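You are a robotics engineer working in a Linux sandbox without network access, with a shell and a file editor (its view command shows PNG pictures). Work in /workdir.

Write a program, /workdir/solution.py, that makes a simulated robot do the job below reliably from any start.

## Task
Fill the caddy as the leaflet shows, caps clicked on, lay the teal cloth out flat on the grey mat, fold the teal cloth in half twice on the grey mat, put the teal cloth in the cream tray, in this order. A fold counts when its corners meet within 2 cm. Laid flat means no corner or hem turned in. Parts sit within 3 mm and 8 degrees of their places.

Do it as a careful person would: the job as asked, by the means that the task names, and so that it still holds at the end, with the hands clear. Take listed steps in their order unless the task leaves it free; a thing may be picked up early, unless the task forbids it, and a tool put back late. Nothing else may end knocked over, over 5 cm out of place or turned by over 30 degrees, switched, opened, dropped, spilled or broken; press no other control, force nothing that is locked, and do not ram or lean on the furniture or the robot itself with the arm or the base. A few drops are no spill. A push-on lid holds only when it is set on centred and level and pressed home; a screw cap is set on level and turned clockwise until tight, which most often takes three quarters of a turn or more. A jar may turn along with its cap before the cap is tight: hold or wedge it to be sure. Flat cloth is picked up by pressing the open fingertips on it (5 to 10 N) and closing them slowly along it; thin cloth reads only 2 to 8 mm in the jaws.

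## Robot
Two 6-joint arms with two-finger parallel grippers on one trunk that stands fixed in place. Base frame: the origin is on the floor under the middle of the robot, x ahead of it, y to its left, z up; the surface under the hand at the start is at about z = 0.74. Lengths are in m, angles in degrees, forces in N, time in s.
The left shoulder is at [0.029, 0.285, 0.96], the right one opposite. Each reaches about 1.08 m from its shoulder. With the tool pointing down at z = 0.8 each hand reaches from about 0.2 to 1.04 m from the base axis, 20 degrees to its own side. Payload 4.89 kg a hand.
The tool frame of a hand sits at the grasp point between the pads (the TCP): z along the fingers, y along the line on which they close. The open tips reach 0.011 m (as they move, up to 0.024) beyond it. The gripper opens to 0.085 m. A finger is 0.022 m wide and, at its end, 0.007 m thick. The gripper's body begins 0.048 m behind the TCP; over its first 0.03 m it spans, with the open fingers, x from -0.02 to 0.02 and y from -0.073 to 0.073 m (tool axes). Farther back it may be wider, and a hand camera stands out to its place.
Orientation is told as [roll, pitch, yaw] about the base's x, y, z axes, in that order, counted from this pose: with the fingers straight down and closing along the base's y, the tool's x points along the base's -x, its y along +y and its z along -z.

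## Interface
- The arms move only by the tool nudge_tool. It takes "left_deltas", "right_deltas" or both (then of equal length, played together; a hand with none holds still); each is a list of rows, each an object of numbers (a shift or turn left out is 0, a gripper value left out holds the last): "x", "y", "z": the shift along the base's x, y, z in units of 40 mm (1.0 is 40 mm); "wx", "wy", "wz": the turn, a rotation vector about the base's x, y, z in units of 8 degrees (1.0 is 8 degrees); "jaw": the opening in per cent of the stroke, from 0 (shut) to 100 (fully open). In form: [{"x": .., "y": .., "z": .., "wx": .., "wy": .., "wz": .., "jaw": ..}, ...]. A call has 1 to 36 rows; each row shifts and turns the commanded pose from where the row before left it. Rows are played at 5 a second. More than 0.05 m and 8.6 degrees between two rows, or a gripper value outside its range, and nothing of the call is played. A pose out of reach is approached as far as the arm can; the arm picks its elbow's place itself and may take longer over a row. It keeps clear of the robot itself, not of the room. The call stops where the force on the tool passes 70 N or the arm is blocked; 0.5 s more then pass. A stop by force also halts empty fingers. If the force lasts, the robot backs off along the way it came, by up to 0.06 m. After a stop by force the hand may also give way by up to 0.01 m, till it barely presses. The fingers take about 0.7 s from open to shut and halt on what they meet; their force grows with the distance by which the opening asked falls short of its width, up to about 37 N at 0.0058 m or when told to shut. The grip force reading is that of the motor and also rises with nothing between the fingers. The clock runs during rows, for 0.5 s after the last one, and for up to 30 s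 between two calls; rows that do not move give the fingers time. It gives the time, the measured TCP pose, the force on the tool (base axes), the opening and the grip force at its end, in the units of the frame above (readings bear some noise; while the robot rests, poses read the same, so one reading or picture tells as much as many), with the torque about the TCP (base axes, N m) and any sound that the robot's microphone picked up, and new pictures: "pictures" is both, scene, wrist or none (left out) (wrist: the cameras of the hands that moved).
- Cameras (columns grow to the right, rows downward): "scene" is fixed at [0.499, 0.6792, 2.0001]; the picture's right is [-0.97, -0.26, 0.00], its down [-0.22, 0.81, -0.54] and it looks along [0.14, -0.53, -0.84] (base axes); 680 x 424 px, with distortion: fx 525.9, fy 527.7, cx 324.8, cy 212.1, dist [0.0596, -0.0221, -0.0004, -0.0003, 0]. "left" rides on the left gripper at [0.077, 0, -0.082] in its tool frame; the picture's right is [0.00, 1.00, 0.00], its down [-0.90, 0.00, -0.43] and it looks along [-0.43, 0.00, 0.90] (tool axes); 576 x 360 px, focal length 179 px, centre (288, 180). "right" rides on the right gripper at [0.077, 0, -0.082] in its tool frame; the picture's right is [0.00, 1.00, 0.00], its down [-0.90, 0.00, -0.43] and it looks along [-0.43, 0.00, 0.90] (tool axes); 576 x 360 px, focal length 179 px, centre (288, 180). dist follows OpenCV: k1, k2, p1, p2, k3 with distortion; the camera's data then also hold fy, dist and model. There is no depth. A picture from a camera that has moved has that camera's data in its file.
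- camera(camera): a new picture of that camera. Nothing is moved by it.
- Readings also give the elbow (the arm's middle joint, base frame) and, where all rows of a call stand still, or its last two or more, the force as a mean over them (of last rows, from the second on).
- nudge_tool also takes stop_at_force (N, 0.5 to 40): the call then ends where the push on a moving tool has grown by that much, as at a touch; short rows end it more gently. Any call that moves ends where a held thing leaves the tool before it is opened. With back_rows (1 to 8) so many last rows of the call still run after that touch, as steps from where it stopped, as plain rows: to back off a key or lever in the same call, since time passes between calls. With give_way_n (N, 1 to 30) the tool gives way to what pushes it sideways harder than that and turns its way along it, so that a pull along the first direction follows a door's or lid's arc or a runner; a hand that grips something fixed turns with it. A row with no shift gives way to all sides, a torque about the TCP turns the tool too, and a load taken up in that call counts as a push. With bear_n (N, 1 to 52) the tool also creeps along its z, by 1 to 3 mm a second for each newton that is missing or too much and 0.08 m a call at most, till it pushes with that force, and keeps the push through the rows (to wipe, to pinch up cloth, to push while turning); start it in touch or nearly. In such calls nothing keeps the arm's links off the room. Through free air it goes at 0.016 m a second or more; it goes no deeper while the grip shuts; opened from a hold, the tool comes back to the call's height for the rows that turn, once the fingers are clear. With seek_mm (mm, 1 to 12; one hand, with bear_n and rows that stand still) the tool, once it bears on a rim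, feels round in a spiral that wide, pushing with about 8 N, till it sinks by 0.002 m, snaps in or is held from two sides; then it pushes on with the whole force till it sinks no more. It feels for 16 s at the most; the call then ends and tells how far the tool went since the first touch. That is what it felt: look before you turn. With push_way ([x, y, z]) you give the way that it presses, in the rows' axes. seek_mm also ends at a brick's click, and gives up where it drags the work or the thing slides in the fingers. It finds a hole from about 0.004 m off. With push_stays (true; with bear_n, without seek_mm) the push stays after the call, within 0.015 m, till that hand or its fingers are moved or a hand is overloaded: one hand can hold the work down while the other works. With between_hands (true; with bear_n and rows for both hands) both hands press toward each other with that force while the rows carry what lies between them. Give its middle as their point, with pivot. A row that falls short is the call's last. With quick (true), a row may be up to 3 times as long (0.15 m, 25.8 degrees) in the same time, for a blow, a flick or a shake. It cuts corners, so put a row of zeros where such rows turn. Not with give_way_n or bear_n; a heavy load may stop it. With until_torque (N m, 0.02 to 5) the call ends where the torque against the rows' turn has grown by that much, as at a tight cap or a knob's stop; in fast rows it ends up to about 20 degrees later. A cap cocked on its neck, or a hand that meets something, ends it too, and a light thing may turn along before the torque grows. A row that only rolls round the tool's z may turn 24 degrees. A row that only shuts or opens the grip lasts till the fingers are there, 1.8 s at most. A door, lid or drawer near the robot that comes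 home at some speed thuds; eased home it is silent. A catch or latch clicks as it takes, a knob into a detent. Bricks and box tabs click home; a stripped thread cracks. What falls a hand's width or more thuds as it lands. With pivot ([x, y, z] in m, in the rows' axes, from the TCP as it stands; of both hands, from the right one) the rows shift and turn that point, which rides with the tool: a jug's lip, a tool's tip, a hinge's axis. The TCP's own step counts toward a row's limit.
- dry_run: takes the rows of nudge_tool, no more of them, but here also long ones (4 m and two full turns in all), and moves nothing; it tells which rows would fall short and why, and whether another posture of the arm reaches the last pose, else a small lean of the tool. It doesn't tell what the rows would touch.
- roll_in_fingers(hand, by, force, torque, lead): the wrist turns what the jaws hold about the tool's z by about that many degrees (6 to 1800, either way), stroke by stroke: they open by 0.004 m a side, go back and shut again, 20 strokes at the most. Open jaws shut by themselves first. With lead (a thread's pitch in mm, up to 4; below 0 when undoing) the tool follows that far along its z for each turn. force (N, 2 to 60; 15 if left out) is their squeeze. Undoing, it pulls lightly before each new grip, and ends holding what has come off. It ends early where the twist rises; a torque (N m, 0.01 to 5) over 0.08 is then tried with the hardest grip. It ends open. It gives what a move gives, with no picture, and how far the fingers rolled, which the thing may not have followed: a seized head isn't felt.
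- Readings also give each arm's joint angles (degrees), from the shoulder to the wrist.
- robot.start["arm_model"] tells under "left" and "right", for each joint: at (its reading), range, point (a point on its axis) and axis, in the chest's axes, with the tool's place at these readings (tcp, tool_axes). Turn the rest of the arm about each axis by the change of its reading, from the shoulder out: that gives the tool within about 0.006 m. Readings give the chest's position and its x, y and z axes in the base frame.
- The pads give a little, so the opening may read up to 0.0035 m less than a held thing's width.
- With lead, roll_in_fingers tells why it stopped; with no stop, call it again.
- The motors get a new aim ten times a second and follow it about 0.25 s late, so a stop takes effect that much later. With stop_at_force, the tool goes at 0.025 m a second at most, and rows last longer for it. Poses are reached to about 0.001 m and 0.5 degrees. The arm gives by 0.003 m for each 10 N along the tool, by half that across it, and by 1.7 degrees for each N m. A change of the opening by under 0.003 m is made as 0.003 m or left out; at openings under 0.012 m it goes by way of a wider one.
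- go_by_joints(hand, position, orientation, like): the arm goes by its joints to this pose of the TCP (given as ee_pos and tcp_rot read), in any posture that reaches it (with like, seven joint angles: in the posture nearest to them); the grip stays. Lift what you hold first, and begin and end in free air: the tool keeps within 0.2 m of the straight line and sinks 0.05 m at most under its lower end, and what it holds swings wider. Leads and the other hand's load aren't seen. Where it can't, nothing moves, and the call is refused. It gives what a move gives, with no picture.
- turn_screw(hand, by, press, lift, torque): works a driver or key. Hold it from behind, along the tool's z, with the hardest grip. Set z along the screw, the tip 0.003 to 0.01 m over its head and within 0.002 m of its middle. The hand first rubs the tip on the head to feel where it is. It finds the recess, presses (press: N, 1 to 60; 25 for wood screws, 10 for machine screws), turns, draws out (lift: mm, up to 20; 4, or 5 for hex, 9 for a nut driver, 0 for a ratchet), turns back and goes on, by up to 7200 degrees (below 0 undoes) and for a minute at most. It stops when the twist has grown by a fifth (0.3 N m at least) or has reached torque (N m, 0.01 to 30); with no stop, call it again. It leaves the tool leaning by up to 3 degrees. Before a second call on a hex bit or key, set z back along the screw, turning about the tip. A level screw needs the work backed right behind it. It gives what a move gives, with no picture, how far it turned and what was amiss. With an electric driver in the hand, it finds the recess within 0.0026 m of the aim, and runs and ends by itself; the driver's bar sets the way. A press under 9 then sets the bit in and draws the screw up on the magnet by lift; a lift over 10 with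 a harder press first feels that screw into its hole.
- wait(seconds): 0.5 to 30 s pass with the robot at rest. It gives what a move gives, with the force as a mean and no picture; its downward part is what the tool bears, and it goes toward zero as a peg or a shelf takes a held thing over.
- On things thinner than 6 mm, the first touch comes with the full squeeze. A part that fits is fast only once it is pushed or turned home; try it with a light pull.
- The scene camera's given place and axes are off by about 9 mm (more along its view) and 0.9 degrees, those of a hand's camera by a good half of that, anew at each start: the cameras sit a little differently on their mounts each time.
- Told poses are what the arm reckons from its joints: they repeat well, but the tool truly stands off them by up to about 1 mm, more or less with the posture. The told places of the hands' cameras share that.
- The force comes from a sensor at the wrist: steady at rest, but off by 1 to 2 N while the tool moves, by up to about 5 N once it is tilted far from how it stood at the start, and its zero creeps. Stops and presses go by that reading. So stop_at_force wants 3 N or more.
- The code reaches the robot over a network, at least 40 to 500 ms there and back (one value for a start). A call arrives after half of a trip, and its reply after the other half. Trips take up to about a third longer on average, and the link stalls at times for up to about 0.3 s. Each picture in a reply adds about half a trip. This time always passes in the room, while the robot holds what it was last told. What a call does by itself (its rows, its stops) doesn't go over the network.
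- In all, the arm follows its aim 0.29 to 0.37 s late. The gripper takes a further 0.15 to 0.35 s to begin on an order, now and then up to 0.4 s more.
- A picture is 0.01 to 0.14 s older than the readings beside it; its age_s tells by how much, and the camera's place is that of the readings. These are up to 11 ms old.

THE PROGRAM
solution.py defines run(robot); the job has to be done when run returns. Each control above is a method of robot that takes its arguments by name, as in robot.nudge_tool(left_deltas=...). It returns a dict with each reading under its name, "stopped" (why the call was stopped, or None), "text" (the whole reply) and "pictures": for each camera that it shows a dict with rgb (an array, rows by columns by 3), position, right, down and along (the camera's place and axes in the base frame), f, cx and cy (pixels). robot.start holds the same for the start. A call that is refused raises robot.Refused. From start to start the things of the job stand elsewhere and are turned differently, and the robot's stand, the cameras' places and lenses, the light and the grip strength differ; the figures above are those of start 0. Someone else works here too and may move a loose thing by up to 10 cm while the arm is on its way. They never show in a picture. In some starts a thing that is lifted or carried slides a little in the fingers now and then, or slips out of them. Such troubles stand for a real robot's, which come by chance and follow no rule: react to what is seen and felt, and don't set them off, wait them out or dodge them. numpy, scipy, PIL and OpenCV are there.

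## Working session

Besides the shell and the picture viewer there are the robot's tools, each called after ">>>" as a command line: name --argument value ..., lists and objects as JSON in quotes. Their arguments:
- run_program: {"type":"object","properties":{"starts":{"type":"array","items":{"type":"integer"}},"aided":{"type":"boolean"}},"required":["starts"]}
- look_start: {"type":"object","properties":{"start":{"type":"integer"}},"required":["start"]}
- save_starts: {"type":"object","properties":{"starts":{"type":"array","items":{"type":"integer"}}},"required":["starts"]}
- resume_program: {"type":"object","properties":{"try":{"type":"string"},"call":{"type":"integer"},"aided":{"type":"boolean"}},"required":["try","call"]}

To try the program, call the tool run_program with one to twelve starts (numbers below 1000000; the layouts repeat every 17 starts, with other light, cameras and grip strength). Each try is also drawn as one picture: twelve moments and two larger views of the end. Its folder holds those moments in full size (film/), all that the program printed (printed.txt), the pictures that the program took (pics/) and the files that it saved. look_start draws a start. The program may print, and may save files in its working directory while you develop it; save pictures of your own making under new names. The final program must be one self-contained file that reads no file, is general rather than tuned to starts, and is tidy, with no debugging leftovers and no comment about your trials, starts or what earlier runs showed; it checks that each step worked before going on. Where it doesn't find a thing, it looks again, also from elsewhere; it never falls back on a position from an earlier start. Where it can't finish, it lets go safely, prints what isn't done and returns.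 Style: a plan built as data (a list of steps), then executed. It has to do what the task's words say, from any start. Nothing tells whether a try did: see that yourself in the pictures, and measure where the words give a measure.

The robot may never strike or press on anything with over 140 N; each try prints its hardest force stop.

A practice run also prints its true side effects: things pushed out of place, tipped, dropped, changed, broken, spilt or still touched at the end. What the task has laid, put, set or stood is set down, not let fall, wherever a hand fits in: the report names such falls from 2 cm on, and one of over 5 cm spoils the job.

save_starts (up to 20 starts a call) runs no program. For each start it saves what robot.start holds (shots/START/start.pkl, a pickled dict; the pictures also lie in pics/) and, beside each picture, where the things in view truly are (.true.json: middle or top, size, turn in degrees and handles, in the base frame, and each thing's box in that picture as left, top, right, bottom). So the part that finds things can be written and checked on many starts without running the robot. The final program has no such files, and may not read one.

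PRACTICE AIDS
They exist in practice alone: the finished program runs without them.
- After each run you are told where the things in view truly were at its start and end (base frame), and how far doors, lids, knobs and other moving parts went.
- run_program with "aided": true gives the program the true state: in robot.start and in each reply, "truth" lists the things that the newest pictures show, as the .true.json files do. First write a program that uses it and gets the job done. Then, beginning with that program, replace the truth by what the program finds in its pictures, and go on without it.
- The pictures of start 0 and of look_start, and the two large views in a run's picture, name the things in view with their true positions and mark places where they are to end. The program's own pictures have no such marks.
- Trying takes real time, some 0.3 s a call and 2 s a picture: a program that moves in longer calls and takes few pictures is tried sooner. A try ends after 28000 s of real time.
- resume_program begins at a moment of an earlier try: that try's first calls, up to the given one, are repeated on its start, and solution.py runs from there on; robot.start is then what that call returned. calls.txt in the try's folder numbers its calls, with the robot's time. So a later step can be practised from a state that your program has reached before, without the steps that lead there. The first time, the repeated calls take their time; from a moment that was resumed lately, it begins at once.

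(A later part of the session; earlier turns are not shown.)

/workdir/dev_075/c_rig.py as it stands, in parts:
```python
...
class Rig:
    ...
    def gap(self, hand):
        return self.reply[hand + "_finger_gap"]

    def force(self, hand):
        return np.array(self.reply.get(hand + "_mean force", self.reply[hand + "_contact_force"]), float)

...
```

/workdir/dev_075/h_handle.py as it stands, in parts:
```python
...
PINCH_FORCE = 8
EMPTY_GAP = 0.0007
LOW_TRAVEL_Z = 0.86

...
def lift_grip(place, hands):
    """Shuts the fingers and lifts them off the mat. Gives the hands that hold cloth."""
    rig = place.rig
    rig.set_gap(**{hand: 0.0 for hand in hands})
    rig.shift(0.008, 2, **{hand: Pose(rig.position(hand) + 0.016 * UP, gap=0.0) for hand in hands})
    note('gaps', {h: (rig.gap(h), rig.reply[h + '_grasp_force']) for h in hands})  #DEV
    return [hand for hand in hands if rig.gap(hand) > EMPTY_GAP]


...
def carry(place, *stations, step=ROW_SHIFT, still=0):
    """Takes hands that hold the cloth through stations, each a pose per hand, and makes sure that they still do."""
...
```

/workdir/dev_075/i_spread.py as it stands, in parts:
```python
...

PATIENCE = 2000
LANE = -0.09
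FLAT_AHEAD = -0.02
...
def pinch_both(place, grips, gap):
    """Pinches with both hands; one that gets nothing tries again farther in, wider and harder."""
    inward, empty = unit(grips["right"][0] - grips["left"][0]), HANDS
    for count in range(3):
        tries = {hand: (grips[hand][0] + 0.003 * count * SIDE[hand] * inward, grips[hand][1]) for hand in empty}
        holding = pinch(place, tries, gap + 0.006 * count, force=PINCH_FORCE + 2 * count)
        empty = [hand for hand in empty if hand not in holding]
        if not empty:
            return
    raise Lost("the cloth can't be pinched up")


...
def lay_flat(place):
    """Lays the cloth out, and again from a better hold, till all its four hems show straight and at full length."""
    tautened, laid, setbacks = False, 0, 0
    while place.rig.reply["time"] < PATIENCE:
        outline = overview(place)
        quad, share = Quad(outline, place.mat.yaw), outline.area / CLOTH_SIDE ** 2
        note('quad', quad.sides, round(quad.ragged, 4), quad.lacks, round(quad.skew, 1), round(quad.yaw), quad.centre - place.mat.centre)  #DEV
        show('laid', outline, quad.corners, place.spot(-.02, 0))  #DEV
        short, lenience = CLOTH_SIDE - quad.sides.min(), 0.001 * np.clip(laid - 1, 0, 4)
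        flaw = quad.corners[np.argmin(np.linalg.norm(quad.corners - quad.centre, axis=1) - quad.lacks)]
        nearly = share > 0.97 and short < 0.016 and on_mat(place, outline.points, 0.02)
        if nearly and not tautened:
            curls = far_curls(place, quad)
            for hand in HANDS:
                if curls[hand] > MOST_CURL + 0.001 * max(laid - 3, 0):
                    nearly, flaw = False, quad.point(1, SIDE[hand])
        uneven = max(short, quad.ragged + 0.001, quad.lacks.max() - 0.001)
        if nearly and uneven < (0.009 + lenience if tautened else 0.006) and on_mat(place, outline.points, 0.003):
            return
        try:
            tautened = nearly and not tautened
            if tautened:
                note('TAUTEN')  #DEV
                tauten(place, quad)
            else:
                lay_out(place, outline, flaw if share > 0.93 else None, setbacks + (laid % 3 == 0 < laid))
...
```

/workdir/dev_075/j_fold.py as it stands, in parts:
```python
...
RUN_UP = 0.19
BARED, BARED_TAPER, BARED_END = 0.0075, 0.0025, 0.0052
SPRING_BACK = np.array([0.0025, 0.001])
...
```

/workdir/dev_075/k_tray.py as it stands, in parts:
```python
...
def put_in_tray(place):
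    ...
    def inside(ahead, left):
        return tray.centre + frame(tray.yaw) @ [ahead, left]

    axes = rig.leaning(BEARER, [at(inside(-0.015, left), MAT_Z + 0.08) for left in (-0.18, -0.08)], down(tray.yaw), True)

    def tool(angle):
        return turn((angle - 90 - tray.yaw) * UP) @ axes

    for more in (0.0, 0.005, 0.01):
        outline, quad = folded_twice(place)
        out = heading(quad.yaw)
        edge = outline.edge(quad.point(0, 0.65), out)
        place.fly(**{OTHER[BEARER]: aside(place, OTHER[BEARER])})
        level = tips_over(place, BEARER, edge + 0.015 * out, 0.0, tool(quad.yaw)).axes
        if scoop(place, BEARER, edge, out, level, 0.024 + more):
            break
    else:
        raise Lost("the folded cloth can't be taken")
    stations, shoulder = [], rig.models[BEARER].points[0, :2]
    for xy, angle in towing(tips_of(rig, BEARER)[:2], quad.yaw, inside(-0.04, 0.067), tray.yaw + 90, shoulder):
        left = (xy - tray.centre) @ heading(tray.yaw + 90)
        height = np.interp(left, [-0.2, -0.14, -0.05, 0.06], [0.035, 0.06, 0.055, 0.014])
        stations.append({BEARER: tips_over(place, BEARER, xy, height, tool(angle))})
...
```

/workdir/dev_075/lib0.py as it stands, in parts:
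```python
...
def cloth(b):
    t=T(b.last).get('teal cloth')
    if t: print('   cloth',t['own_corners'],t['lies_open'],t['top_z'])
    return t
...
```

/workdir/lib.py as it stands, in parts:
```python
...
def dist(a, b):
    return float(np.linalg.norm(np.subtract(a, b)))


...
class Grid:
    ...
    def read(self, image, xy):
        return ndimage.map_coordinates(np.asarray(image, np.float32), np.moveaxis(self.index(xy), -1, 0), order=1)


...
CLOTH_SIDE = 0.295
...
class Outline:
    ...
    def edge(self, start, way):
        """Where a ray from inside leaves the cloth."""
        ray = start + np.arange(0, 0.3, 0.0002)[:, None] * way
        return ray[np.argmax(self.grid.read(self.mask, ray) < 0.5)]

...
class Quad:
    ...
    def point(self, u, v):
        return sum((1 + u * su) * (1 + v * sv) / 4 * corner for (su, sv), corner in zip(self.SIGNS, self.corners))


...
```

```bash
cd /workdir; python3 - <<'E'
def sub(f,a,b):
    s=open('dev/'+f).read(); assert s.count(a)==1,(f,a); open('dev/'+f,'w').write(s.replace(a,b))
sub('c_rig.py','''    def force(self, hand):''','''    def squeeze(self, hand):
        return self.reply[hand + "_grasp_force"]

    def force(self, hand):''')
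sub('h_handle.py','EMPTY_GAP = 0.0007\n','EMPTY_GAP, THIN_GAP = 0.0007, 0.0016\n')
sub('h_handle.py','''Gives the hands that hold cloth."""''','''Gives the hands that hold cloth, and hold it well enough to carry."""''')
sub('h_handle.py','''    return [hand for hand in hands if rig.gap(hand) > EMPTY_GAP]''','''    return [hand for hand in hands if rig.gap(hand) > (EMPTY_GAP if rig.squeeze(hand) > 20 else THIN_GAP)]''')
sub('i_spread.py','PATIENCE = 2000\n','PATIENCE = 2150\n')
sub('i_spread.py','''        short, lenience = CLOTH_SIDE - quad.sides.min(), 0.001 * np.clip(laid - 1, 0, 4)
''','''        short, haste = CLOTH_SIDE - quad.sides.min(), np.interp(PATIENCE - place.rig.reply["time"], [200, 800], [1, 0])
''')
sub('i_spread.py','MOST_CURL + 0.001 * max(laid - 3, 0)','MOST_CURL + 0.01 * haste')
sub('i_spread.py','(0.009 + lenience if tautened else 0.006)','(0.009 + 0.004 * haste if tautened else 0.006)')
sub('i_spread.py','''till all its four hems show straight and at full length."""''','''till all its four hems show straight and at full length.

    When time runs short, a little more curl and unevenness is let pass."""''')
sub('j_fold.py','0.0075, 0.0025, 0.0052','0.0075, 0.0025, 0.0045')
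sub('k_tray.py','''    for more in (0.0, 0.005, 0.01):
''','''    for count in range(3):
''')
sub('k_tray.py','''        edge = outline.edge(quad.point(0, 0.65), out)
''','''        edge, hem = (outline.edge(quad.point(0, 0.65), way) for way in (out, -out))
        # The outer layer's fold bulges out beyond the inner one's, which the fingers have to reach as well.
        bulge = np.clip(round((dist(edge, hem) - CLOTH_SIDE / 2 - 0.01) / 0.004), 0, 2)
''')
sub('k_tray.py','0.024 + more)','0.024 + 0.004 * (bulge + count))')
E
./final.sh; python3 undef.py u; cat undef.py | head -30; cat t_m1.py; grep -n 'squeeze' dev/[a-m]_*.py | cut -c1-140
```

```text
  2258  13815 111743 final.py
undefined {'opener'}
unused {'say', 'closeup', 'crop', None, 'corner_state', 'os', '__init__', 'handpics', 'status', 'hang', '__getattr__', 'resume', 'variant', 'fake_caddy', 'limit', 'Layers', '_', 'cloth_truth', 'plough', 'wide', 'scenepic'}
import ast,builtins,sys
t=ast.parse(open('solution.py').read())
names={n.id for n in ast.walk(t) if isinstance(n,ast.Name) and isinstance(n.ctx,ast.Load)}
defs={n.id for n in ast.walk(t) if isinstance(n,ast.Name) and not isinstance(n.ctx,ast.Load)}|{n.name for n in ast.walk(t) if isinstance(n,(ast.FunctionDef,ast.ClassDef,ast.ExceptHandler))}|{a.arg for n in ast.walk(t) if isinstance(n,ast.arguments) for a in n.args+n.kwonlyargs+[x for x in (n.vararg,n.kwarg) if x]}|{(a.asname or a.name) for n in ast.walk(t) if isinstance(n,(ast.Import,ast.ImportFrom)) for a in n.names}
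print('undefined',names-defs-set(dir(builtins)))
if len(sys.argv)>1: print('unused',defs-names-{n.attr for n in ast.walk(t) if isinstance(n,ast.Attribute)})
m.pics=[209,210]; o,q=folded_twice(place)
T(check_corners,[213],q)
T(put_in_tray,[218,220,222,223])
T(check_tray,[218,220,244,246]); 
m.pics=[244]; o=look_at_cloth(place,'left',place.tray.centre); print(off_tray(place,o.points).min())
T(take_from_tray,[244],o,0)
T(lay_out,[244],o,None,0)
T(unpinch,[244],.046)
place.free_corner=q.point(-1,1); m.pics=[209,210]; o,q=folded_twice(place); T(take_heap,[209],o,0)
place.hold=Hold(place.rig,CAPS['red'],0,at(place.spot(0,-.4),.74)); place.rig.set_gap(right=.024,left=.08); T(withdraw,[244])
dev/c_rig.py:27:    def squeeze(self, hand):
dev/h_handle.py:64:    return [hand for hand in hands if rig.gap(hand) > (EMPTY_GAP if rig.squeeze(hand) > 20 else THIN_GAP)]
```

```bash
cd /workdir; sed -n 1,365p final.py
```

```text
"""Fills the cleaning caddy, then spreads the teal cloth, folds it twice and puts it in the tray."""
from collections import namedtuple

import cv2
import numpy as np
from scipy import ndimage, sparse
from scipy.optimize import least_squares
from scipy.sparse.csgraph import dijkstra
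from scipy.spatial.transform import Rotation

HANDS = ("left", "right")
OTHER = {"left": "right", "right": "left"}
SIDE = {"left": 1.0, "right": -1.0}
UP = np.array([0.0, 0.0, 1.0])
DOWNWARD = [0, 0, -1]
FINGERS_DOWN = np.diag([-1.0, 1.0, -1.0])
STROKE = 0.085

TABLE_Z = 0.74
MAT_SIDE, MAT_Z = 0.38, TABLE_Z + 0.002
TRAY_SIDE, TRAY_RIM_Z = 0.21, TABLE_Z + 0.022


class Failed(Exception):
    """A step can't be finished."""


# ---------------------------------------------------------------- geometry

def unit(v):
    return np.asarray(v, float) / max(np.linalg.norm(v), 1e-12)


def dist(a, b):
    return float(np.linalg.norm(np.subtract(a, b)))


def at(xy, z):
    return np.array([xy[0], xy[1], z], float)


def heading(degrees):
    return np.array([np.cos(np.radians(degrees)), np.sin(np.radians(degrees))])


def frame(degrees):
    return np.column_stack([heading(degrees), heading(degrees + 90)])


def bearing(v):
    return float(np.degrees(np.arctan2(v[1], v[0])))


def wrap(degrees, period=360.0):
    return (degrees + period / 2) % period - period / 2


def across(v):
    return np.array([-v[1], v[0]])


def turn(rotvec_degrees):
    return Rotation.from_rotvec(rotvec_degrees, degrees=True).as_matrix()


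def rotvec(matrix):
    return Rotation.from_matrix(matrix).as_rotvec(degrees=True)


def down(yaw=0.0, lean=(0.0, 0.0)):
    """Tool axes with the fingers down; lean is the way they point off plumb, its length in degrees."""
    return turn([lean[1], -lean[0], 0.0]) @ turn(yaw * UP) @ FINGERS_DOWN


def tip_reach(gap):
    """How far the finger tips stand beyond the TCP at this opening."""
    link = 0.0572
    return 0.024 - link + np.sqrt(link ** 2 - (gap / 2 - 0.005) ** 2)


class ArmModel:
    """Kinematics of one arm, to tell beforehand which poses it reaches."""

    def __init__(self, model, chest_position, chest_axes):
        chest = np.array(chest_axes, float).T
        self.used = [i for i, axis in enumerate(model["axis"]) if np.any(axis)]
        self.zero = np.array(model["at"])[self.used]
        self.range = np.array(model["range"])[self.used]
        self.points = np.array(model["point"])[self.used] @ chest.T + chest_position
        self.axes = np.array(model["axis"])[self.used] @ chest.T
        self.tcp = chest @ model["tcp"] + chest_position
        self.tool = chest @ np.array(model["tool_axes"]).T

    def forward(self, joints):
        rotation, shift, axes, points = np.eye(3), np.zeros(3), [], []
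        for step, axis, point in zip(turn(self.axes * (joints - self.zero)[:, None]), self.axes, self.points):
            axes.append(rotation @ axis)
            points.append(rotation @ point + shift)
            shift = shift + rotation @ (point - step @ point)
            rotation = rotation @ step
        return rotation @ self.tcp + shift, rotation @ self.tool, np.array(axes), np.array(points)

    def solve(self, position, axes, joints):
        """Joint angles for the pose, near the given ones; None if it is out of easy reach."""
        for _ in range(40):
            tcp, tool, joint_axes, points = self.forward(joints)
            error = np.r_[position - tcp, 0.3 * np.radians(rotvec(axes @ tool.T))]
            if np.linalg.norm(error) < 3e-4:
                within = np.all((joints > self.range[:, 0] + 3) & (joints < self.range[:, 1] - 3))
                return joints if within and joints[2] > 16 and 20 < joints[4] < 160 else None
            jacobian = np.vstack([np.cross(joint_axes, tcp - points).T, 0.3 * joint_axes.T])
            step = np.degrees(np.linalg.solve(jacobian.T @ jacobian + 1e-4 * np.eye(6), jacobian.T @ error))
            joints = joints + step * min(1.0, 20 / np.abs(step).max())
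        return None


# ---------------------------------------------------------------- pictures

MAT_GREY = np.array([160.0, 162.0, 166.0])
# Hue, half its range, and the saturation from which it counts.
HUES = {"red": (0, 12, 0.5), "orange": (24, 12, 0.58), "yellow": (50, 15, 0.48), "green": (128, 32, 0.3),
        "teal": (183, 13, 0.26), "blue": (222, 20, 0.36), "purple": (278, 32, 0.3)}


def ramp(value, zero, one):
    return np.clip((value - zero) / (one - zero), 0, 1)


def disc(radius):
    y, x = np.mgrid[-int(radius):int(radius) + 1, -int(radius):int(radius) + 1]
    return (np.hypot(x, y) <= radius).astype(np.uint8)


class Camera:
    """What has been learnt of a camera: how it really sits on its mount, and its colour cast."""

    def __init__(self):
        self.mount = np.zeros(6)
        self.gain = np.ones(3)


class View:
    """One picture, with the means to go between its pixels and the base frame."""

    def __init__(self, picture, camera, gap=None):
        self.raw = np.asarray(picture["rgb"], np.float32)
        self.camera = camera
        self.told_axes = Rotation.from_matrix(
            np.column_stack([picture["right"], picture["down"], picture["along"]])).as_matrix()
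        self.told_origin = np.array(picture["position"], float)
        self.focal = np.array([picture["f"], picture.get("fy", picture["f"])])
        self.centre = np.array([picture["cx"], picture["cy"]]) - 0.5
        self.radial = np.asarray(picture.get("dist", np.zeros(5)))[:2]
        self.gap = gap
        self.clear = np.ones(self.raw.shape[:2], np.float32)
        self.refresh()

    def refresh(self):
        self.axes, self.origin = self.pose(self.camera.mount)
        self.rgb = self.raw * self.camera.gain.astype(np.float32)
        self.colours = {}
        if self.gap is not None:
            self.hide_gripper(self.gap)

    def pose(self, mount):
        return self.told_axes @ turn(mount[3:]), self.told_origin + self.told_axes @ mount[:3]

    def hide_gripper(self, gap):
        """Marks the pixels that a hand's own gripper may cover."""
        to_camera = np.array([[0.0, 1.0, 0.0], [-0.903, 0.0, -0.43], [-0.43, 0.0, 0.903]])
        half, tip, mount = gap / 2, tip_reach(gap), self.camera.mount
        boxes = [((-0.022, 0.022), (-0.04, 0.04), (-0.075, -0.046))]
        for s in (-1, 1):
            boxes.append(((-0.011, 0.011), (s * half, s * (half + 0.007)), (tip - 0.04, tip - 0.003)))
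            boxes.append(((-0.008, 0.008), (s * half, s * (half + 0.014)), (tip - 0.04, tip - 0.012)))
            boxes.append(((-0.014, 0.014), (s * 0.7 * half, s * (half + 0.028)), (-0.06, tip - 0.041)))
        covered = np.zeros(self.raw.shape[:2], np.uint8)
        for box in boxes:
            corners = np.array(np.meshgrid(*box)).reshape(3, -1).T
            q = ((corners - [0.077, 0.0, -0.082]) @ to_camera.T - mount[:3]) @ turn(mount[3:])
            pixels = q[:, :2] / q[:, 2:] * self.focal + self.centre
            cv2.fillConvexPoly(covered, cv2.convexHull(np.round(pixels).astype(np.int32)), 1)
        self.clear = 1 - cv2.dilate(covered, disc(3 if mount.any() else 18)).astype(np.float32)

    def colour(self, name):
        """How surely each pixel has this colour, from 0 to 1."""
        if name not in self.colours:
            hue, saturation, value = cv2.split(cv2.cvtColor(cv2.GaussianBlur(self.rgb, (0, 0), 0.5), cv2.COLOR_RGB2HSV))
            if name == "pale":
                likeness = ramp(saturation, 0.26, 0.14) * ramp(value, 70, 100)
            elif name == "wood":
                likeness = ramp(np.abs(wrap(hue - 18)), 25, 15) * ramp(saturation, 0.18, 0.26) * ramp(value, 35, 55)
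            elif name == "cream":
                likeness = ramp(np.abs(wrap(hue - 46)), 22, 14) * ramp(saturation, 0.04, 0.09) * ramp(value, 55, 85)
            elif name == "dark":
                likeness = ramp(value, 95, 70) * ramp(saturation * value, 26, 16)
            elif name == "edge":
                likeness = ramp(cv2.morphologyEx(np.log(value * (1 - saturation) + 10), cv2.MORPH_GRADIENT, disc(1)), 0.04, 0.2)
            else:
                middle, width, least = HUES[name]
                likeness = (ramp(np.abs(wrap(hue - middle)), 1.3 * width, 0.7 * width)
                            * ramp(saturation, least - 0.09, least + 0.09) * ramp(saturation * value, 8, 20))
            self.colours[name] = likeness.astype(np.float32)
        return self.colours[name]

    def project(self, points, mount=None):
        axes, origin = (self.axes, self.origin) if mount is None else self.pose(mount)
        q = (np.asarray(points) - origin) @ axes
        flat = q[..., :2] / np.maximum(q[..., 2:], 1e-4)
        r2 = np.minimum((flat ** 2).sum(-1, keepdims=True), 1.5)
        return flat * (1 + self.radial[0] * r2 + self.radial[1] * r2 ** 2) * self.focal + self.centre

    def rays(self, pixels, mount=None):
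        axes = self.axes if mount is None else self.pose(mount)[0]
        flat = (np.asarray(pixels, float) - self.centre) / self.focal
        r2 = (flat ** 2).sum(-1, keepdims=True)
        flat = flat / (1 + self.radial[0] * r2 + self.radial[1] * r2 ** 2)
        return np.concatenate([flat, np.ones_like(r2)], -1) @ axes.T

    def on_plane(self, pixels, z, mount=None):
        origin = self.origin if mount is None else self.pose(mount)[1]
        rays = self.rays(pixels, mount)
        return (origin + rays * (z - origin[2]) / np.minimum(rays[..., 2:], -1e-6))[..., :2]

    def sample(self, pixels, image=None):
        """The image (the colours, if none is given) at these pixels; zero outside the picture."""
        image = self.rgb if image is None else image
        flat = np.clip(pixels, -9, 9999).reshape(-1, 2).astype(np.float32)
        padded = np.pad(flat, ((0, -len(flat) % 1024), (0, 0))).reshape(-1, 1024, 2)
        values = cv2.remap(image, padded, None, cv2.INTER_LINEAR)
        return values.reshape(-1, *image.shape[2:])[:len(flat)].reshape(pixels.shape[:-1] + image.shape[2:])

    def sees(self, pixels):
        return self.sample(pixels, self.clear) > 0.99


class Grid:
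    """A rectangle of the table as a raster: rows run along x, columns along y."""

    def __init__(self, low, high, cell):
        self.low, self.cell = np.array(low, float), cell
        self.xy = np.stack(np.meshgrid(np.arange(low[0], high[0], cell), np.arange(low[1], high[1], cell),
                                       indexing="ij"), -1)

    def pixels(self, view, z):
        return view.project(lifted(self.xy, z))

    def best(self, score):
        return self.xy[np.unravel_index(np.argmax(score), score.shape)].copy()

    def index(self, xy):
        return (np.asarray(xy) - self.low) / self.cell

    def read(self, image, xy):
        return ndimage.map_coordinates(np.asarray(image, np.float32), np.moveaxis(self.index(xy), -1, 0), order=1)


def lifted(xy, z):
    return np.concatenate([xy, np.broadcast_to(z, xy.shape[:-1])[..., None]], -1)


def square_outline(centre, yaw, side, count, margin):
    """Points along the four sides of a square, and the outward direction at each."""
    normals = np.repeat([heading(yaw + 90 * k) for k in range(4)], count, 0)
    along = np.tile(np.linspace(-1, 1, count) * (side / 2 - margin), 4)[:, None]
    return centre + normals * side / 2 + along * normals[:, ::-1] * [-1, 1], normals


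def square_search(grid, image, side, band):
    """Centre, yaw and contrast of the square that is highest in the image just inside its edge, against outside."""
    reach = int(0.75 * side / grid.cell) + int(band / grid.cell) + 1
    offsets = np.stack(np.mgrid[-reach:reach + 1, -reach:reach + 1], -1) * grid.cell
    found = []
    for yaw in np.arange(-45, 45, 3.0):
        edge = np.maximum(np.abs(offsets @ heading(yaw)), np.abs(offsets @ heading(yaw + 90))) - side / 2
        inside, outside = (edge < 0) & (edge > -band), (edge > 0) & (edge < band)
        kernel = (inside / inside.sum() - outside / outside.sum()).astype(np.float32)
        score = cv2.filter2D(image.astype(np.float32), -1, kernel, borderType=cv2.BORDER_CONSTANT)
        found.append((score.max(), yaw, grid.best(score)))
    contrast, yaw, centre = max(found, key=lambda f: f[0])
    return centre, yaw, contrast


def edge_pixels(view, image, points, normals, reach):
    """Where the image falls most steeply on the way outward through each point: pixels, and by how much it falls."""
    start = view.project(points)
    way = view.project(points + normals * 1e-3) - start
    span = np.clip(np.linalg.norm(way, axis=-1, keepdims=True) * reach / 1e-3, 2.0, 25.0)
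    way = way / np.maximum(np.linalg.norm(way, axis=-1, keepdims=True), 1e-9)
    pixels = start[:, None] + (np.linspace(-1, 1, 41) * span)[..., None] * way[:, None]
    fall = view.sample(pixels - 0.8 * way[:, None], image) - view.sample(pixels + 0.8 * way[:, None], image)
    top = fall.max(1, keepdims=True)
    peak = np.argmax(fall, 1)
    close = np.abs(np.arange(41) - peak[:, None]) * span / 20 < 1.8
    weight = np.clip(fall - 0.6 * top, 0, None) * close + 1e-9
    found = (pixels * weight[..., None]).sum(1) / weight.sum(1, keepdims=True)
    seen = view.sees(found - 3 * way) & view.sees(found + 3 * way) & (peak > 0) & (peak < 40)
    return found, np.where(seen, top[:, 0], 0.0), way


def warmth(rgb):
    return (rgb[..., 0] - rgb[..., 2]) / (rgb[..., 0] + rgb[..., 2] + 10)


Square = namedtuple("Square", "centre yaw")


def find_mat(views):
    """The grey mat, roughly: a square of its size that is paler and cooler than the wood around it."""
    grid = Grid((0.1, -0.9), (1.4, 0.9), 0.005)
    total, count = 0.0, 0.0
    for view in views:
        pixels = grid.pixels(view, MAT_Z)
        rgb, seen = view.sample(pixels), view.sees(pixels)
        wood = np.clip((warmth(rgb) - 0.08) / 0.08, 0, 1)
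        pale = np.clip((rgb.min(-1) - 90) / 30, 0, 1) * (1 - wood)
        total, count = total + (pale - wood) * seen, count + seen
    centre, yaw, contrast = square_search(grid, total / np.maximum(count, 1), MAT_SIDE, 0.025)
    return Square(centre, yaw) if contrast > 0.7 else None


def calibrate(camera, views, mat):
    """Fits the camera's mount and the mat's place to the mat's edges in several views; None if they don't agree."""
    values = np.r_[camera.mount, mat.centre, mat.yaw, MAT_SIDE]
    spread = np.r_[[0.006] * 3, [0.8] * 3]
    for reach, tolerance in ((0.03, 3.0), (0.012, 0.7), (0.004, 0.3), (0.003, 0.2)):
        points, normals = square_outline(values[6:8], values[8], values[9], 60, 0.025)
        sides, edges = np.repeat(np.arange(4), 60), []
        for view in views:
            found, fall, way = edge_pixels(view, view.rgb[..., 2].copy(), lifted(points, MAT_Z), lifted(normals, 0), reach)
            inner, outer = view.sample(found - 3 * way), view.sample(found + 3 * way)
            good = (fall > 20) & (warmth(outer) - warmth(inner) > 0.1) & (inner.min(1) > 90)
            size = np.linalg.norm(view.on_plane(found + way, MAT_Z) - view.on_plane(found, MAT_Z), axis=1)
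            edges.append((view, found[good], sides[good], size[good]))

        def misfit(v):
            outward = np.array([heading(v[8] + 90 * k) for k in range(4)])
            off = [(((view.on_plane(found, MAT_Z, v[:6]) - v[6:8]) * outward[side]).sum(1) - v[9] / 2) / size
                   for view, found, side, size in edges]
            return np.concatenate(off + [0.2 * v[:6] / spread, 0.2 * (v[6:8] - mat.centre) / 0.03,
                                         [0.2 * (v[9] - MAT_SIDE) / 0.001]])

        fit = least_squares(misfit, values, loss="cauchy", f_scale=tolerance, x_scale=np.r_[spread, 0.01, 0.01, 1, 0.01])
        values = fit.x
        camera.mount = values[:6]
        for view in views:
            view.refresh()
    seen = np.bincount(np.concatenate([side for _, _, side, _ in edges]), minlength=4)
    if np.sum(np.abs(fit.fun) < 0.4) < 80 * len(views) or seen.min() < 20:
        camera.mount = np.zeros(6)
        return None
    inside = lifted(square_outline(values[6:8], values[8], 0.6 * MAT_SIDE, 30, 0)[0], MAT_Z)
    greys = np.vstack([v.sample(v.project(inside), v.raw)[v.sees(v.project(inside))] for v in views])
    camera.gain = MAT_GREY / np.median(greys, 0)
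    for view in views:
        view.refresh()
    return Square(values[6:8], values[8])


# ---------------------------------------------------------------- moving the arms

Pose = namedtuple("Pose", "position axes gap", defaults=(None, None))
ROW_SHIFT, ROW_TURN, MOST_ROWS = 0.04, 8.0, 36
```

```bash
cd /workdir; cp final.py solution.py; python3 undef.py u; python3 t_hem.py | sed "s/'//g; s/_start/_/" | cut -c1-130; ./mk.sh dev/x_util.py; python3 t_mock.py t_m1.py 2>&1 | cut -c1-150 | tail -30; cp final.py solution.py
```

```text
undefined set()
unused {'__init__', '_', 'run'}
-96 075_152 [0.59 0.11] [0.34 0.13] [l13.4, r2.2] [l2.2/-742, r7.9/-742] 71
-95 050_90 [0.93 0.06] [0.69 0.08] [] [1.0, l5.1/2, r2.3/4] 70
-95 055_96 [0.88 0.06] [0.63 0.08] [] [1.0, l2.6/1, r-1.9/1] 84
-94 070_131 [0.89 0.15] [0.63 0.17] [] [0.99, l1.6/5, r2.9/1] 84
-94 070_139 [0.94 0.05] [0.69 0.06] [] [0.98, l15.1/18, r7.1/1] 75
-94 075_141 [0.93 0.06] [0.68 0.07] [l8.7, r-2.4] [l-2.9/-742, r9.1/-742] 79
-93 050_92 [0.83 0.16] [0.59 0.18] [l21.4, r1.9] [1.0, l3.9/6, r3.7/1] 75
-93 070_134 [0.79 0.17] [0.54 0.18] [l6.7, r3.7] [1.0, l-2.1/1, r6.6/9] 75
-92 070_130 [0.88 0.07] [0.63 0.08] [l6.2, r6.5] [1.0, l11.2/13, r7.6/9] 91
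-91 050_93 [0.93 0.12] [0.68 0.12] [l17.3, r9.4] [0.99, l7.3/14, r15.2/1] 72
-91 055_102 [0.89 0.06] [0.63 0.07] [l13.8, r-2.9] [1.0, l-3.5/1, r-3.5/2] 77
-91 070_128 [0.9  0.14] [0.65 0.15] [] [1.0, l7.1/10, r-1.2/1] 76
-91 075_143 [0.84 0.17] [0.58 0.17] [l7.8, r4.6] [l4.5/-742, r1.4/-742] 74
-91 075_150 [0.84 0.16] [0.58 0.16] [l10.1, r-0.4] [l0.5/-742, r-0.4/-742] 84
-91 075_156 [0.93 0.06] [0.68 0.07] [l9.9, r-2.1] [l-3.1/-742, r-7.6/-742] 78
-90 050_89 [0.83 0.11] [0.57 0.11] [l11.0, r1.9] [1.0, l5.5/1, r2.2/1] 79
-90 070_136 [0.89 0.06] [0.62 0.06] [] [0.99, l-2.7/1, r-0.5/1] 81
-90 075_149 [0.88 0.12] [0.62 0.12] [l9.2, r2.8] [] 69
-90 075_152 [0.59 0.11] [0.33 0.11] [l10.8, r-1.4] [l-7.4/-742, r-1.5/-742] 69
-90 075_155 [0.94 0.16] [0.68 0.16] [l12.0, r-6.8] [l-10.8/-742, r6.1/-742] 79
-90 075_155 [0.93 0.16] [0.67 0.16] [l9.8, r-6.5] [l-4.0/-742, r13.6/-742] 76
-89 069_108 [0.93 0.12] [0.67 0.11] [] [] 64
-89 075_154 [0.96 0.02] [0.72 0.01] [l10.6, r1.2] [l-0.5/-742, r1.6/-742] 86
-88 050_91 [0.94 0.12] [0.68 0.11] [] [0.99, l2.2/1, r1.2/1] 76
-86 075_152 [0.59 0.11] [0.33 0.09] [l-1.8, r15.1] [l12.6/-742, r-0.4/-742] 70
-85 055_103 [0.95 0.01] [ 0.75 -0.01] [] ["LOST the hand doesnt get", 0.93] 9
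-83 055_103 [0.95 0.01] [ 0.75 -0.02] [] ["LOST the hand doesnt get", 0.93] 9
-72 070_137 [0.89 0.05] [0.74 0.01] [l5.4, r3.9] ["LOST the hand doesnt get", 0.97, l5.8/11, r3.9/8] 20
-70 070_130 [0.8  0.09] [0.66 0.03] [l11.2, r7.6] ["LOST the hand doesnt get", 1.0, l11.0/13, r7.8/9] 22
-68 070_139 [0.84 0.09] [0.71 0.03] [l15.1, r7.1] ["LOST the hand doesnt get", 0.98, l14.8/18, r7.9/1] 15
-67 070_125 [0.86 0.14] [0.71 0.08] [l11.9, r-2.1] ["LOST the hand doesnt get", 0.96, l11.6/15, r-1.6/1] 18
-12 070_128 [0.72 0.2 ] [ 0.67 -0.05] [] [0.96, l-1.0/1, r-2.0/1] 73
-3 075_152 [0.36 0.16] [ 0.35 -0.09] [l12.6, r-0.4] [l14.0/-742, r-0.5/-742] 68
-2 055_103 [0.77 0.05] [ 0.76 -0.19] [] [0.93] 73
-2 055_103 [0.77 0.05] [ 0.76 -0.2 ] [] [0.88] 73
-2 069_112 [0.82 0.17] [ 0.82 -0.05] [] [1.0, l-1.8/1, r-0.6/1] 69
-2 070_128 [0.87 0.18] [ 0.86 -0.06] [] [0.97, l7.6/10, r7.2/1] 70
-1 050_93 [0.92 0.14] [ 0.91 -0.11] [] [] 34
-1 070_130 [0.87 0.08] [ 0.86 -0.16] [l11.0, r7.8] [0.99, l-7.5/1, r1.5/3] 86
-1 070_137 [0.75 0.06] [ 0.75 -0.19] [l6.3, r3.9] [0.98, l6.8/11, r2.0/7] 83
-1 070_137 [0.76 0.02] [ 0.75 -0.22] [] [1.0, l0.0/1, r9.1/1] 78
-1 075_144 [0.71 0.12] [ 0.71 -0.12] [] [] 69
-1 075_149 [0.72 0.14] [ 0.71 -0.1 ] [] [] 62
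-1 075_152 [0.57 0.13] [ 0.57 -0.11] [l12.7, r0.9] [l10.8/-742, r-1.4/-742] 65
-1 075_152 [0.35 0.16] [ 0.34 -0.09] [l13.9, r0.1] [l13.6/-742, r0.0/-742] 73
-1 075_152 [0.35 0.15] [ 0.35 -0.09] [l14.0, r-0.5] [] 76
0 069_116 [0.81 0.18] [ 0.81 -0.06] [l9.2, r-2.7] [1.0, l-4.1/1, r2.6/4] 71
0 070_125 [0.92 0.14] [ 0.92 -0.11] [l11.6, r-1.6] [0.99, l5.1/1, r0.5/4] 76
0 075_144 [0.72 0.12] [ 0.72 -0.13] [] [] 67
0 075_149 [0.86 0.14] [ 0.86 -0.11] [l9.2, r1.8] [] 64
0 075_149 [0.86 0.14] [ 0.86 -0.11] [] [l8.9/-742, r7.2/-742] 70
0 075_152 [0.34 0.15] [ 0.34 -0.1 ] [l13.6, r0.0] [l12.8/-742, r2.3/-742] 67
0 075_155 [0.71 0.17] [ 0.71 -0.07] [] [l9.8/-742, r-6.5/-742] 78
1 050_85 [0.65 0.09] [ 0.66 -0.15] [] [0.99, l0.4/3, r13.5/1] 75
1 055_105 [0.72 0.07] [ 0.73 -0.17] [] [0.98, l5.6/6, r8.3/11] 68
1 070_128 [0.66 0.19] [ 0.66 -0.06] [] [0.97, l-2.7/1, r3.7/3] 73
1 075_144 [0.7  0.12] [ 0.71 -0.12] [] [] 70
1 075_149 [0.66 0.13] [ 0.66 -0.12] [] [] 60
3 075_149 [0.84 0.14] [ 0.86 -0.1 ] [] [] 64
4 075_152 [0.36 0.12] [ 0.38 -0.13] [l-4.1, r14.0] [] 63
5 075_152 [0.36 0.12] [ 0.39 -0.13] [] [l-1.8/-742, r15.1/-742] 77
6 055_106 [0.58 0.14] [ 0.61 -0.1 ] [] [0.98, l4.8/6, r-2.0/1] 80
9 050_93 [0.7  0.13] [ 0.74 -0.12] [] [0.99, l6.2/14, r7.9/1] 72
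82 070_137 [0.72 0.04] [0.96 0.  ] [l5.8, r3.9] ["LOST the hand doesnt get", 0.97, l6.3/11, r3.9/8] 20
82 070_137 [ 0.72 -0.15] [ 0.97 -0.19] [] [0.97, l9.0/10, r6.0/12] 88
83 055_99 [0.58 0.  ] [ 0.83 -0.03] [] [0.98, l3.9/5, r2.5/3] 76
86 055_98 [ 0.63 -0.07] [ 0.89 -0.09] [] [1.0, l-8.4/1, r12.7/16] 79
87 055_103 [ 0.74 -0.17] [ 0.97 -0.18] [] [0.97, l-2.4/1, r7.2/12] 88
87 070_138 [ 0.66 -0.02] [ 0.91 -0.03] [] [1.0, l-0.0/2, r-1.6/2] 78
87 075_141 [ 0.67 -0.11] [ 0.93 -0.13] [l-2.8, r10.7] [l2.6/-742, r-3.4/-742] 77
88 050_92 [ 0.59 -0.03] [ 0.84 -0.03] [] [0.98, l21.4/15, r1.9/6] 75
88 069_109 [ 0.56 -0.01] [ 0.81 -0.02] [] [0.99, l-4.8/1, r9.6/11] 88
89 070_139 [0.68 0.07] [0.92 0.06] [l14.8, r7.9] [0.98, l-2.8/2, r9.9/13] 73
89 075_149 [ 0.63 -0.07] [ 0.88 -0.08] [] [l-2.5/-742, r12.4/-742] 71
89 075_152 [ 0.32 -0.09] [ 0.58 -0.09] [l2.2, r7.9] [l12.7/-742, r0.9/-742] 72
89 075_152 [ 0.32 -0.08] [ 0.57 -0.08] [l12.8, r2.3] [l-4.1/-742, r14.0/-742] 68
89 075_153 [ 0.63 -0.13] [ 0.89 -0.13] [l1.1, r6.0] [l-3.1/-742, r-2.4/-742] 81
90 050_83 [ 0.52 -0.02] [ 0.77 -0.02] [l5.8, r11.7] [0.96, l3.5/3, r5.8/1] 69
90 055_97 [ 0.63 -0.04] [ 0.89 -0.04] [] [1.0, l-0.0/1, r3.3/7] 77
90 075_141 [ 0.69 -0.13] [ 0.94 -0.14] [l-2.9, r9.1] [l2.7/-742, r-2.4/-742] 93
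90 075_152 [ 0.34 -0.07] [ 0.58 -0.07] [] [l2.3/-742, r16.0/-742] 70
90 075_152 [ 0.31 -0.1 ] [ 0.56 -0.1 ] [l2.3, r16.0] [l6.1/-742, r4.1/-742] 66
90 075_153 [ 0.63 -0.11] [ 0.88 -0.11] [] [l1.1/-742, r6.0/-742] 82
90 075_155 [ 0.68 -0.04] [ 0.92 -0.04] [l-4.0, r13.6] [l8.7/-742, r-7.6/-742] 84
91 050_85 [ 0.63 -0.14] [ 0.88 -0.13] [] [1.0, l8.2/1, r0.0/2] 80
91 050_86 [ 0.73 -0.17] [ 0.98 -0.16] [] [0.98, l8.7/2, r10.1/17] 68
91 069_122 [ 0.68 -0.14] [ 0.93 -0.14] [l12.5, r10.1] [] 59
91 070_125 [ 0.68 -0.09] [ 0.92 -0.09] [] [0.98, l-3.0/1, r-1.0/4] 80
91 070_135 [ 0.33 -0.09] [ 0.59 -0.09] [] [1.0, l0.0/3, r4.3/6] 95
91 075_143 [ 0.58 -0.01] [ 0.84 -0.  ] [] [l7.8/-742, r4.6/-742] 72
91 075_145 [ 0.63 -0.05] [ 0.89 -0.04] [l3.3, r5.7] [l2.0/-742, r4.6/-742] 84
91 075_149 [ 0.64 -0.08] [ 0.89 -0.08] [] [l8.4/-742, r5.8/-742] 74
91 075_155 [ 0.68 -0.04] [ 0.93 -0.04] [l-10.8, r6.1] [] 71
92 050_84 [ 0.33 -0.09] [ 0.59 -0.08] [] [1.0, l3.9/12, r3.9/7] 77
92 070_137 [0.73 0.  ] [0.98 0.01] [l9.0, r6.0] [0.95] 77
92 075_144 [ 0.69 -0.1 ] [ 0.93 -0.09] [] [l6.1/-742, r0.3/-742] 83
94 070_125 [ 0.68 -0.08] [ 0.93 -0.06] [] [0.95] 73
94 070_139 [ 0.68 -0.11] [ 0.94 -0.09] [] [1.0, l-2.2/1, r-0.5/2] 75
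94 075_149 [ 0.64 -0.1 ] [ 0.89 -0.08] [l-2.5, r12.4] [l9.2/-742, r1.8/-742] 73
95 075_149 [ 0.64 -0.11] [ 0.88 -0.09] [] [l9.2/-742, r2.8/-742] 71
quad [0.15751977 0.15038966 0.15209765 0.14884294] 0.002 [0.0066954  0.0049182  0.00641928 0.01200699] 0.4 0 [-0.01764524  0.00164252]
TRUE fold2 0.0231 0.27 [11, 10, 5, 5, 6, 9] [9 3 3 4] 0.763
ERR [(-1, -2, np.float64(9.0)), (4, 6, np.float64(3.0)), (1, -4, np.float64(3.0)), (-3, 0, np.float64(4.0))]
GAP 6.2 [2 6] [0.38736508 0.09212866] -43
check_corners -> None
tray Square(centre=array([0.64820794, 0.338286  ]), yaw=np.float64(-18.0)) 0.75 [0.646, 0.337, 0.751]
quad [0.15728223 0.15056866 0.15254036 0.14800797] 0.0023 [0.00666004 0.00490396 0.00652558 0.01059656] 0.8 1 [-0.01765928  0.00187511]
TRUE fold2 0.0231 0.27 [11, 10, 5, 5, 6, 9] [9 3 3 4] 0.763
ERR [(-1, -2, np.float64(9.0)), (4, 6, np.float64(3.0)), (1, -4, np.float64(3.0)), (-3, 0, np.float64(4.0))]
gaps {'left': (0.003, 0.1)}
put_in_tray -> None
tray Square(centre=array([0.64820794, 0.338286  ]), yaw=np.float64(-18.0)) 0.75 [0.646, 0.337, 0.751]
intray [0.15127109 0.15007858 0.15264824 0.14774891] 0.0025 -0.0182 at [-0.00034866  0.00446293] -3
TRUE tray 0.0227 0.27 [11, 10, 5, 5, 6, 9] [9 3 3 4] 0.763
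ERR [(-3, 0, np.float64(9.0)), (7, -2, np.float64(3.0)), (-3, -2, np.float64(3.0)), (-1, 3, np.float64(4.0))]
GAP 6.5 [0 7] [0.55266826 0.30024395] 24
check_tray -> None
-0.03879033106537404
gaps {'left': (0.003, 0.1)}
take_from_tray -> None
gaps {'left': (0.003, 0.1)}
lay_out Lost("the cloth isn't where it was laid")
unpinch -> None
quad [0.15751977 0.15038966 0.15209765 0.14884294] 0.002 [0.0066954  0.0049182  0.00641928 0.01200699] 0.4 0 [-0.01764524  0.00164252]
TRUE fold2 0.0231 0.27 [11, 10, 5, 5, 6, 9] [9 3 3 4] 0.763
ERR [(-1, -2, np.float64(9.0)), (4, 6, np.float64(3.0)), (1, -4, np.float64(3.0)), (-3, 0, np.float64(4.0))]
TRUE heap 0.0229 0.27 [11, 10, 5, 5, 6, 9] [9 3 3 4] 0.763
gaps {'left': (0.003, 0.1)}
take_heap -> left
withdraw -> None
```

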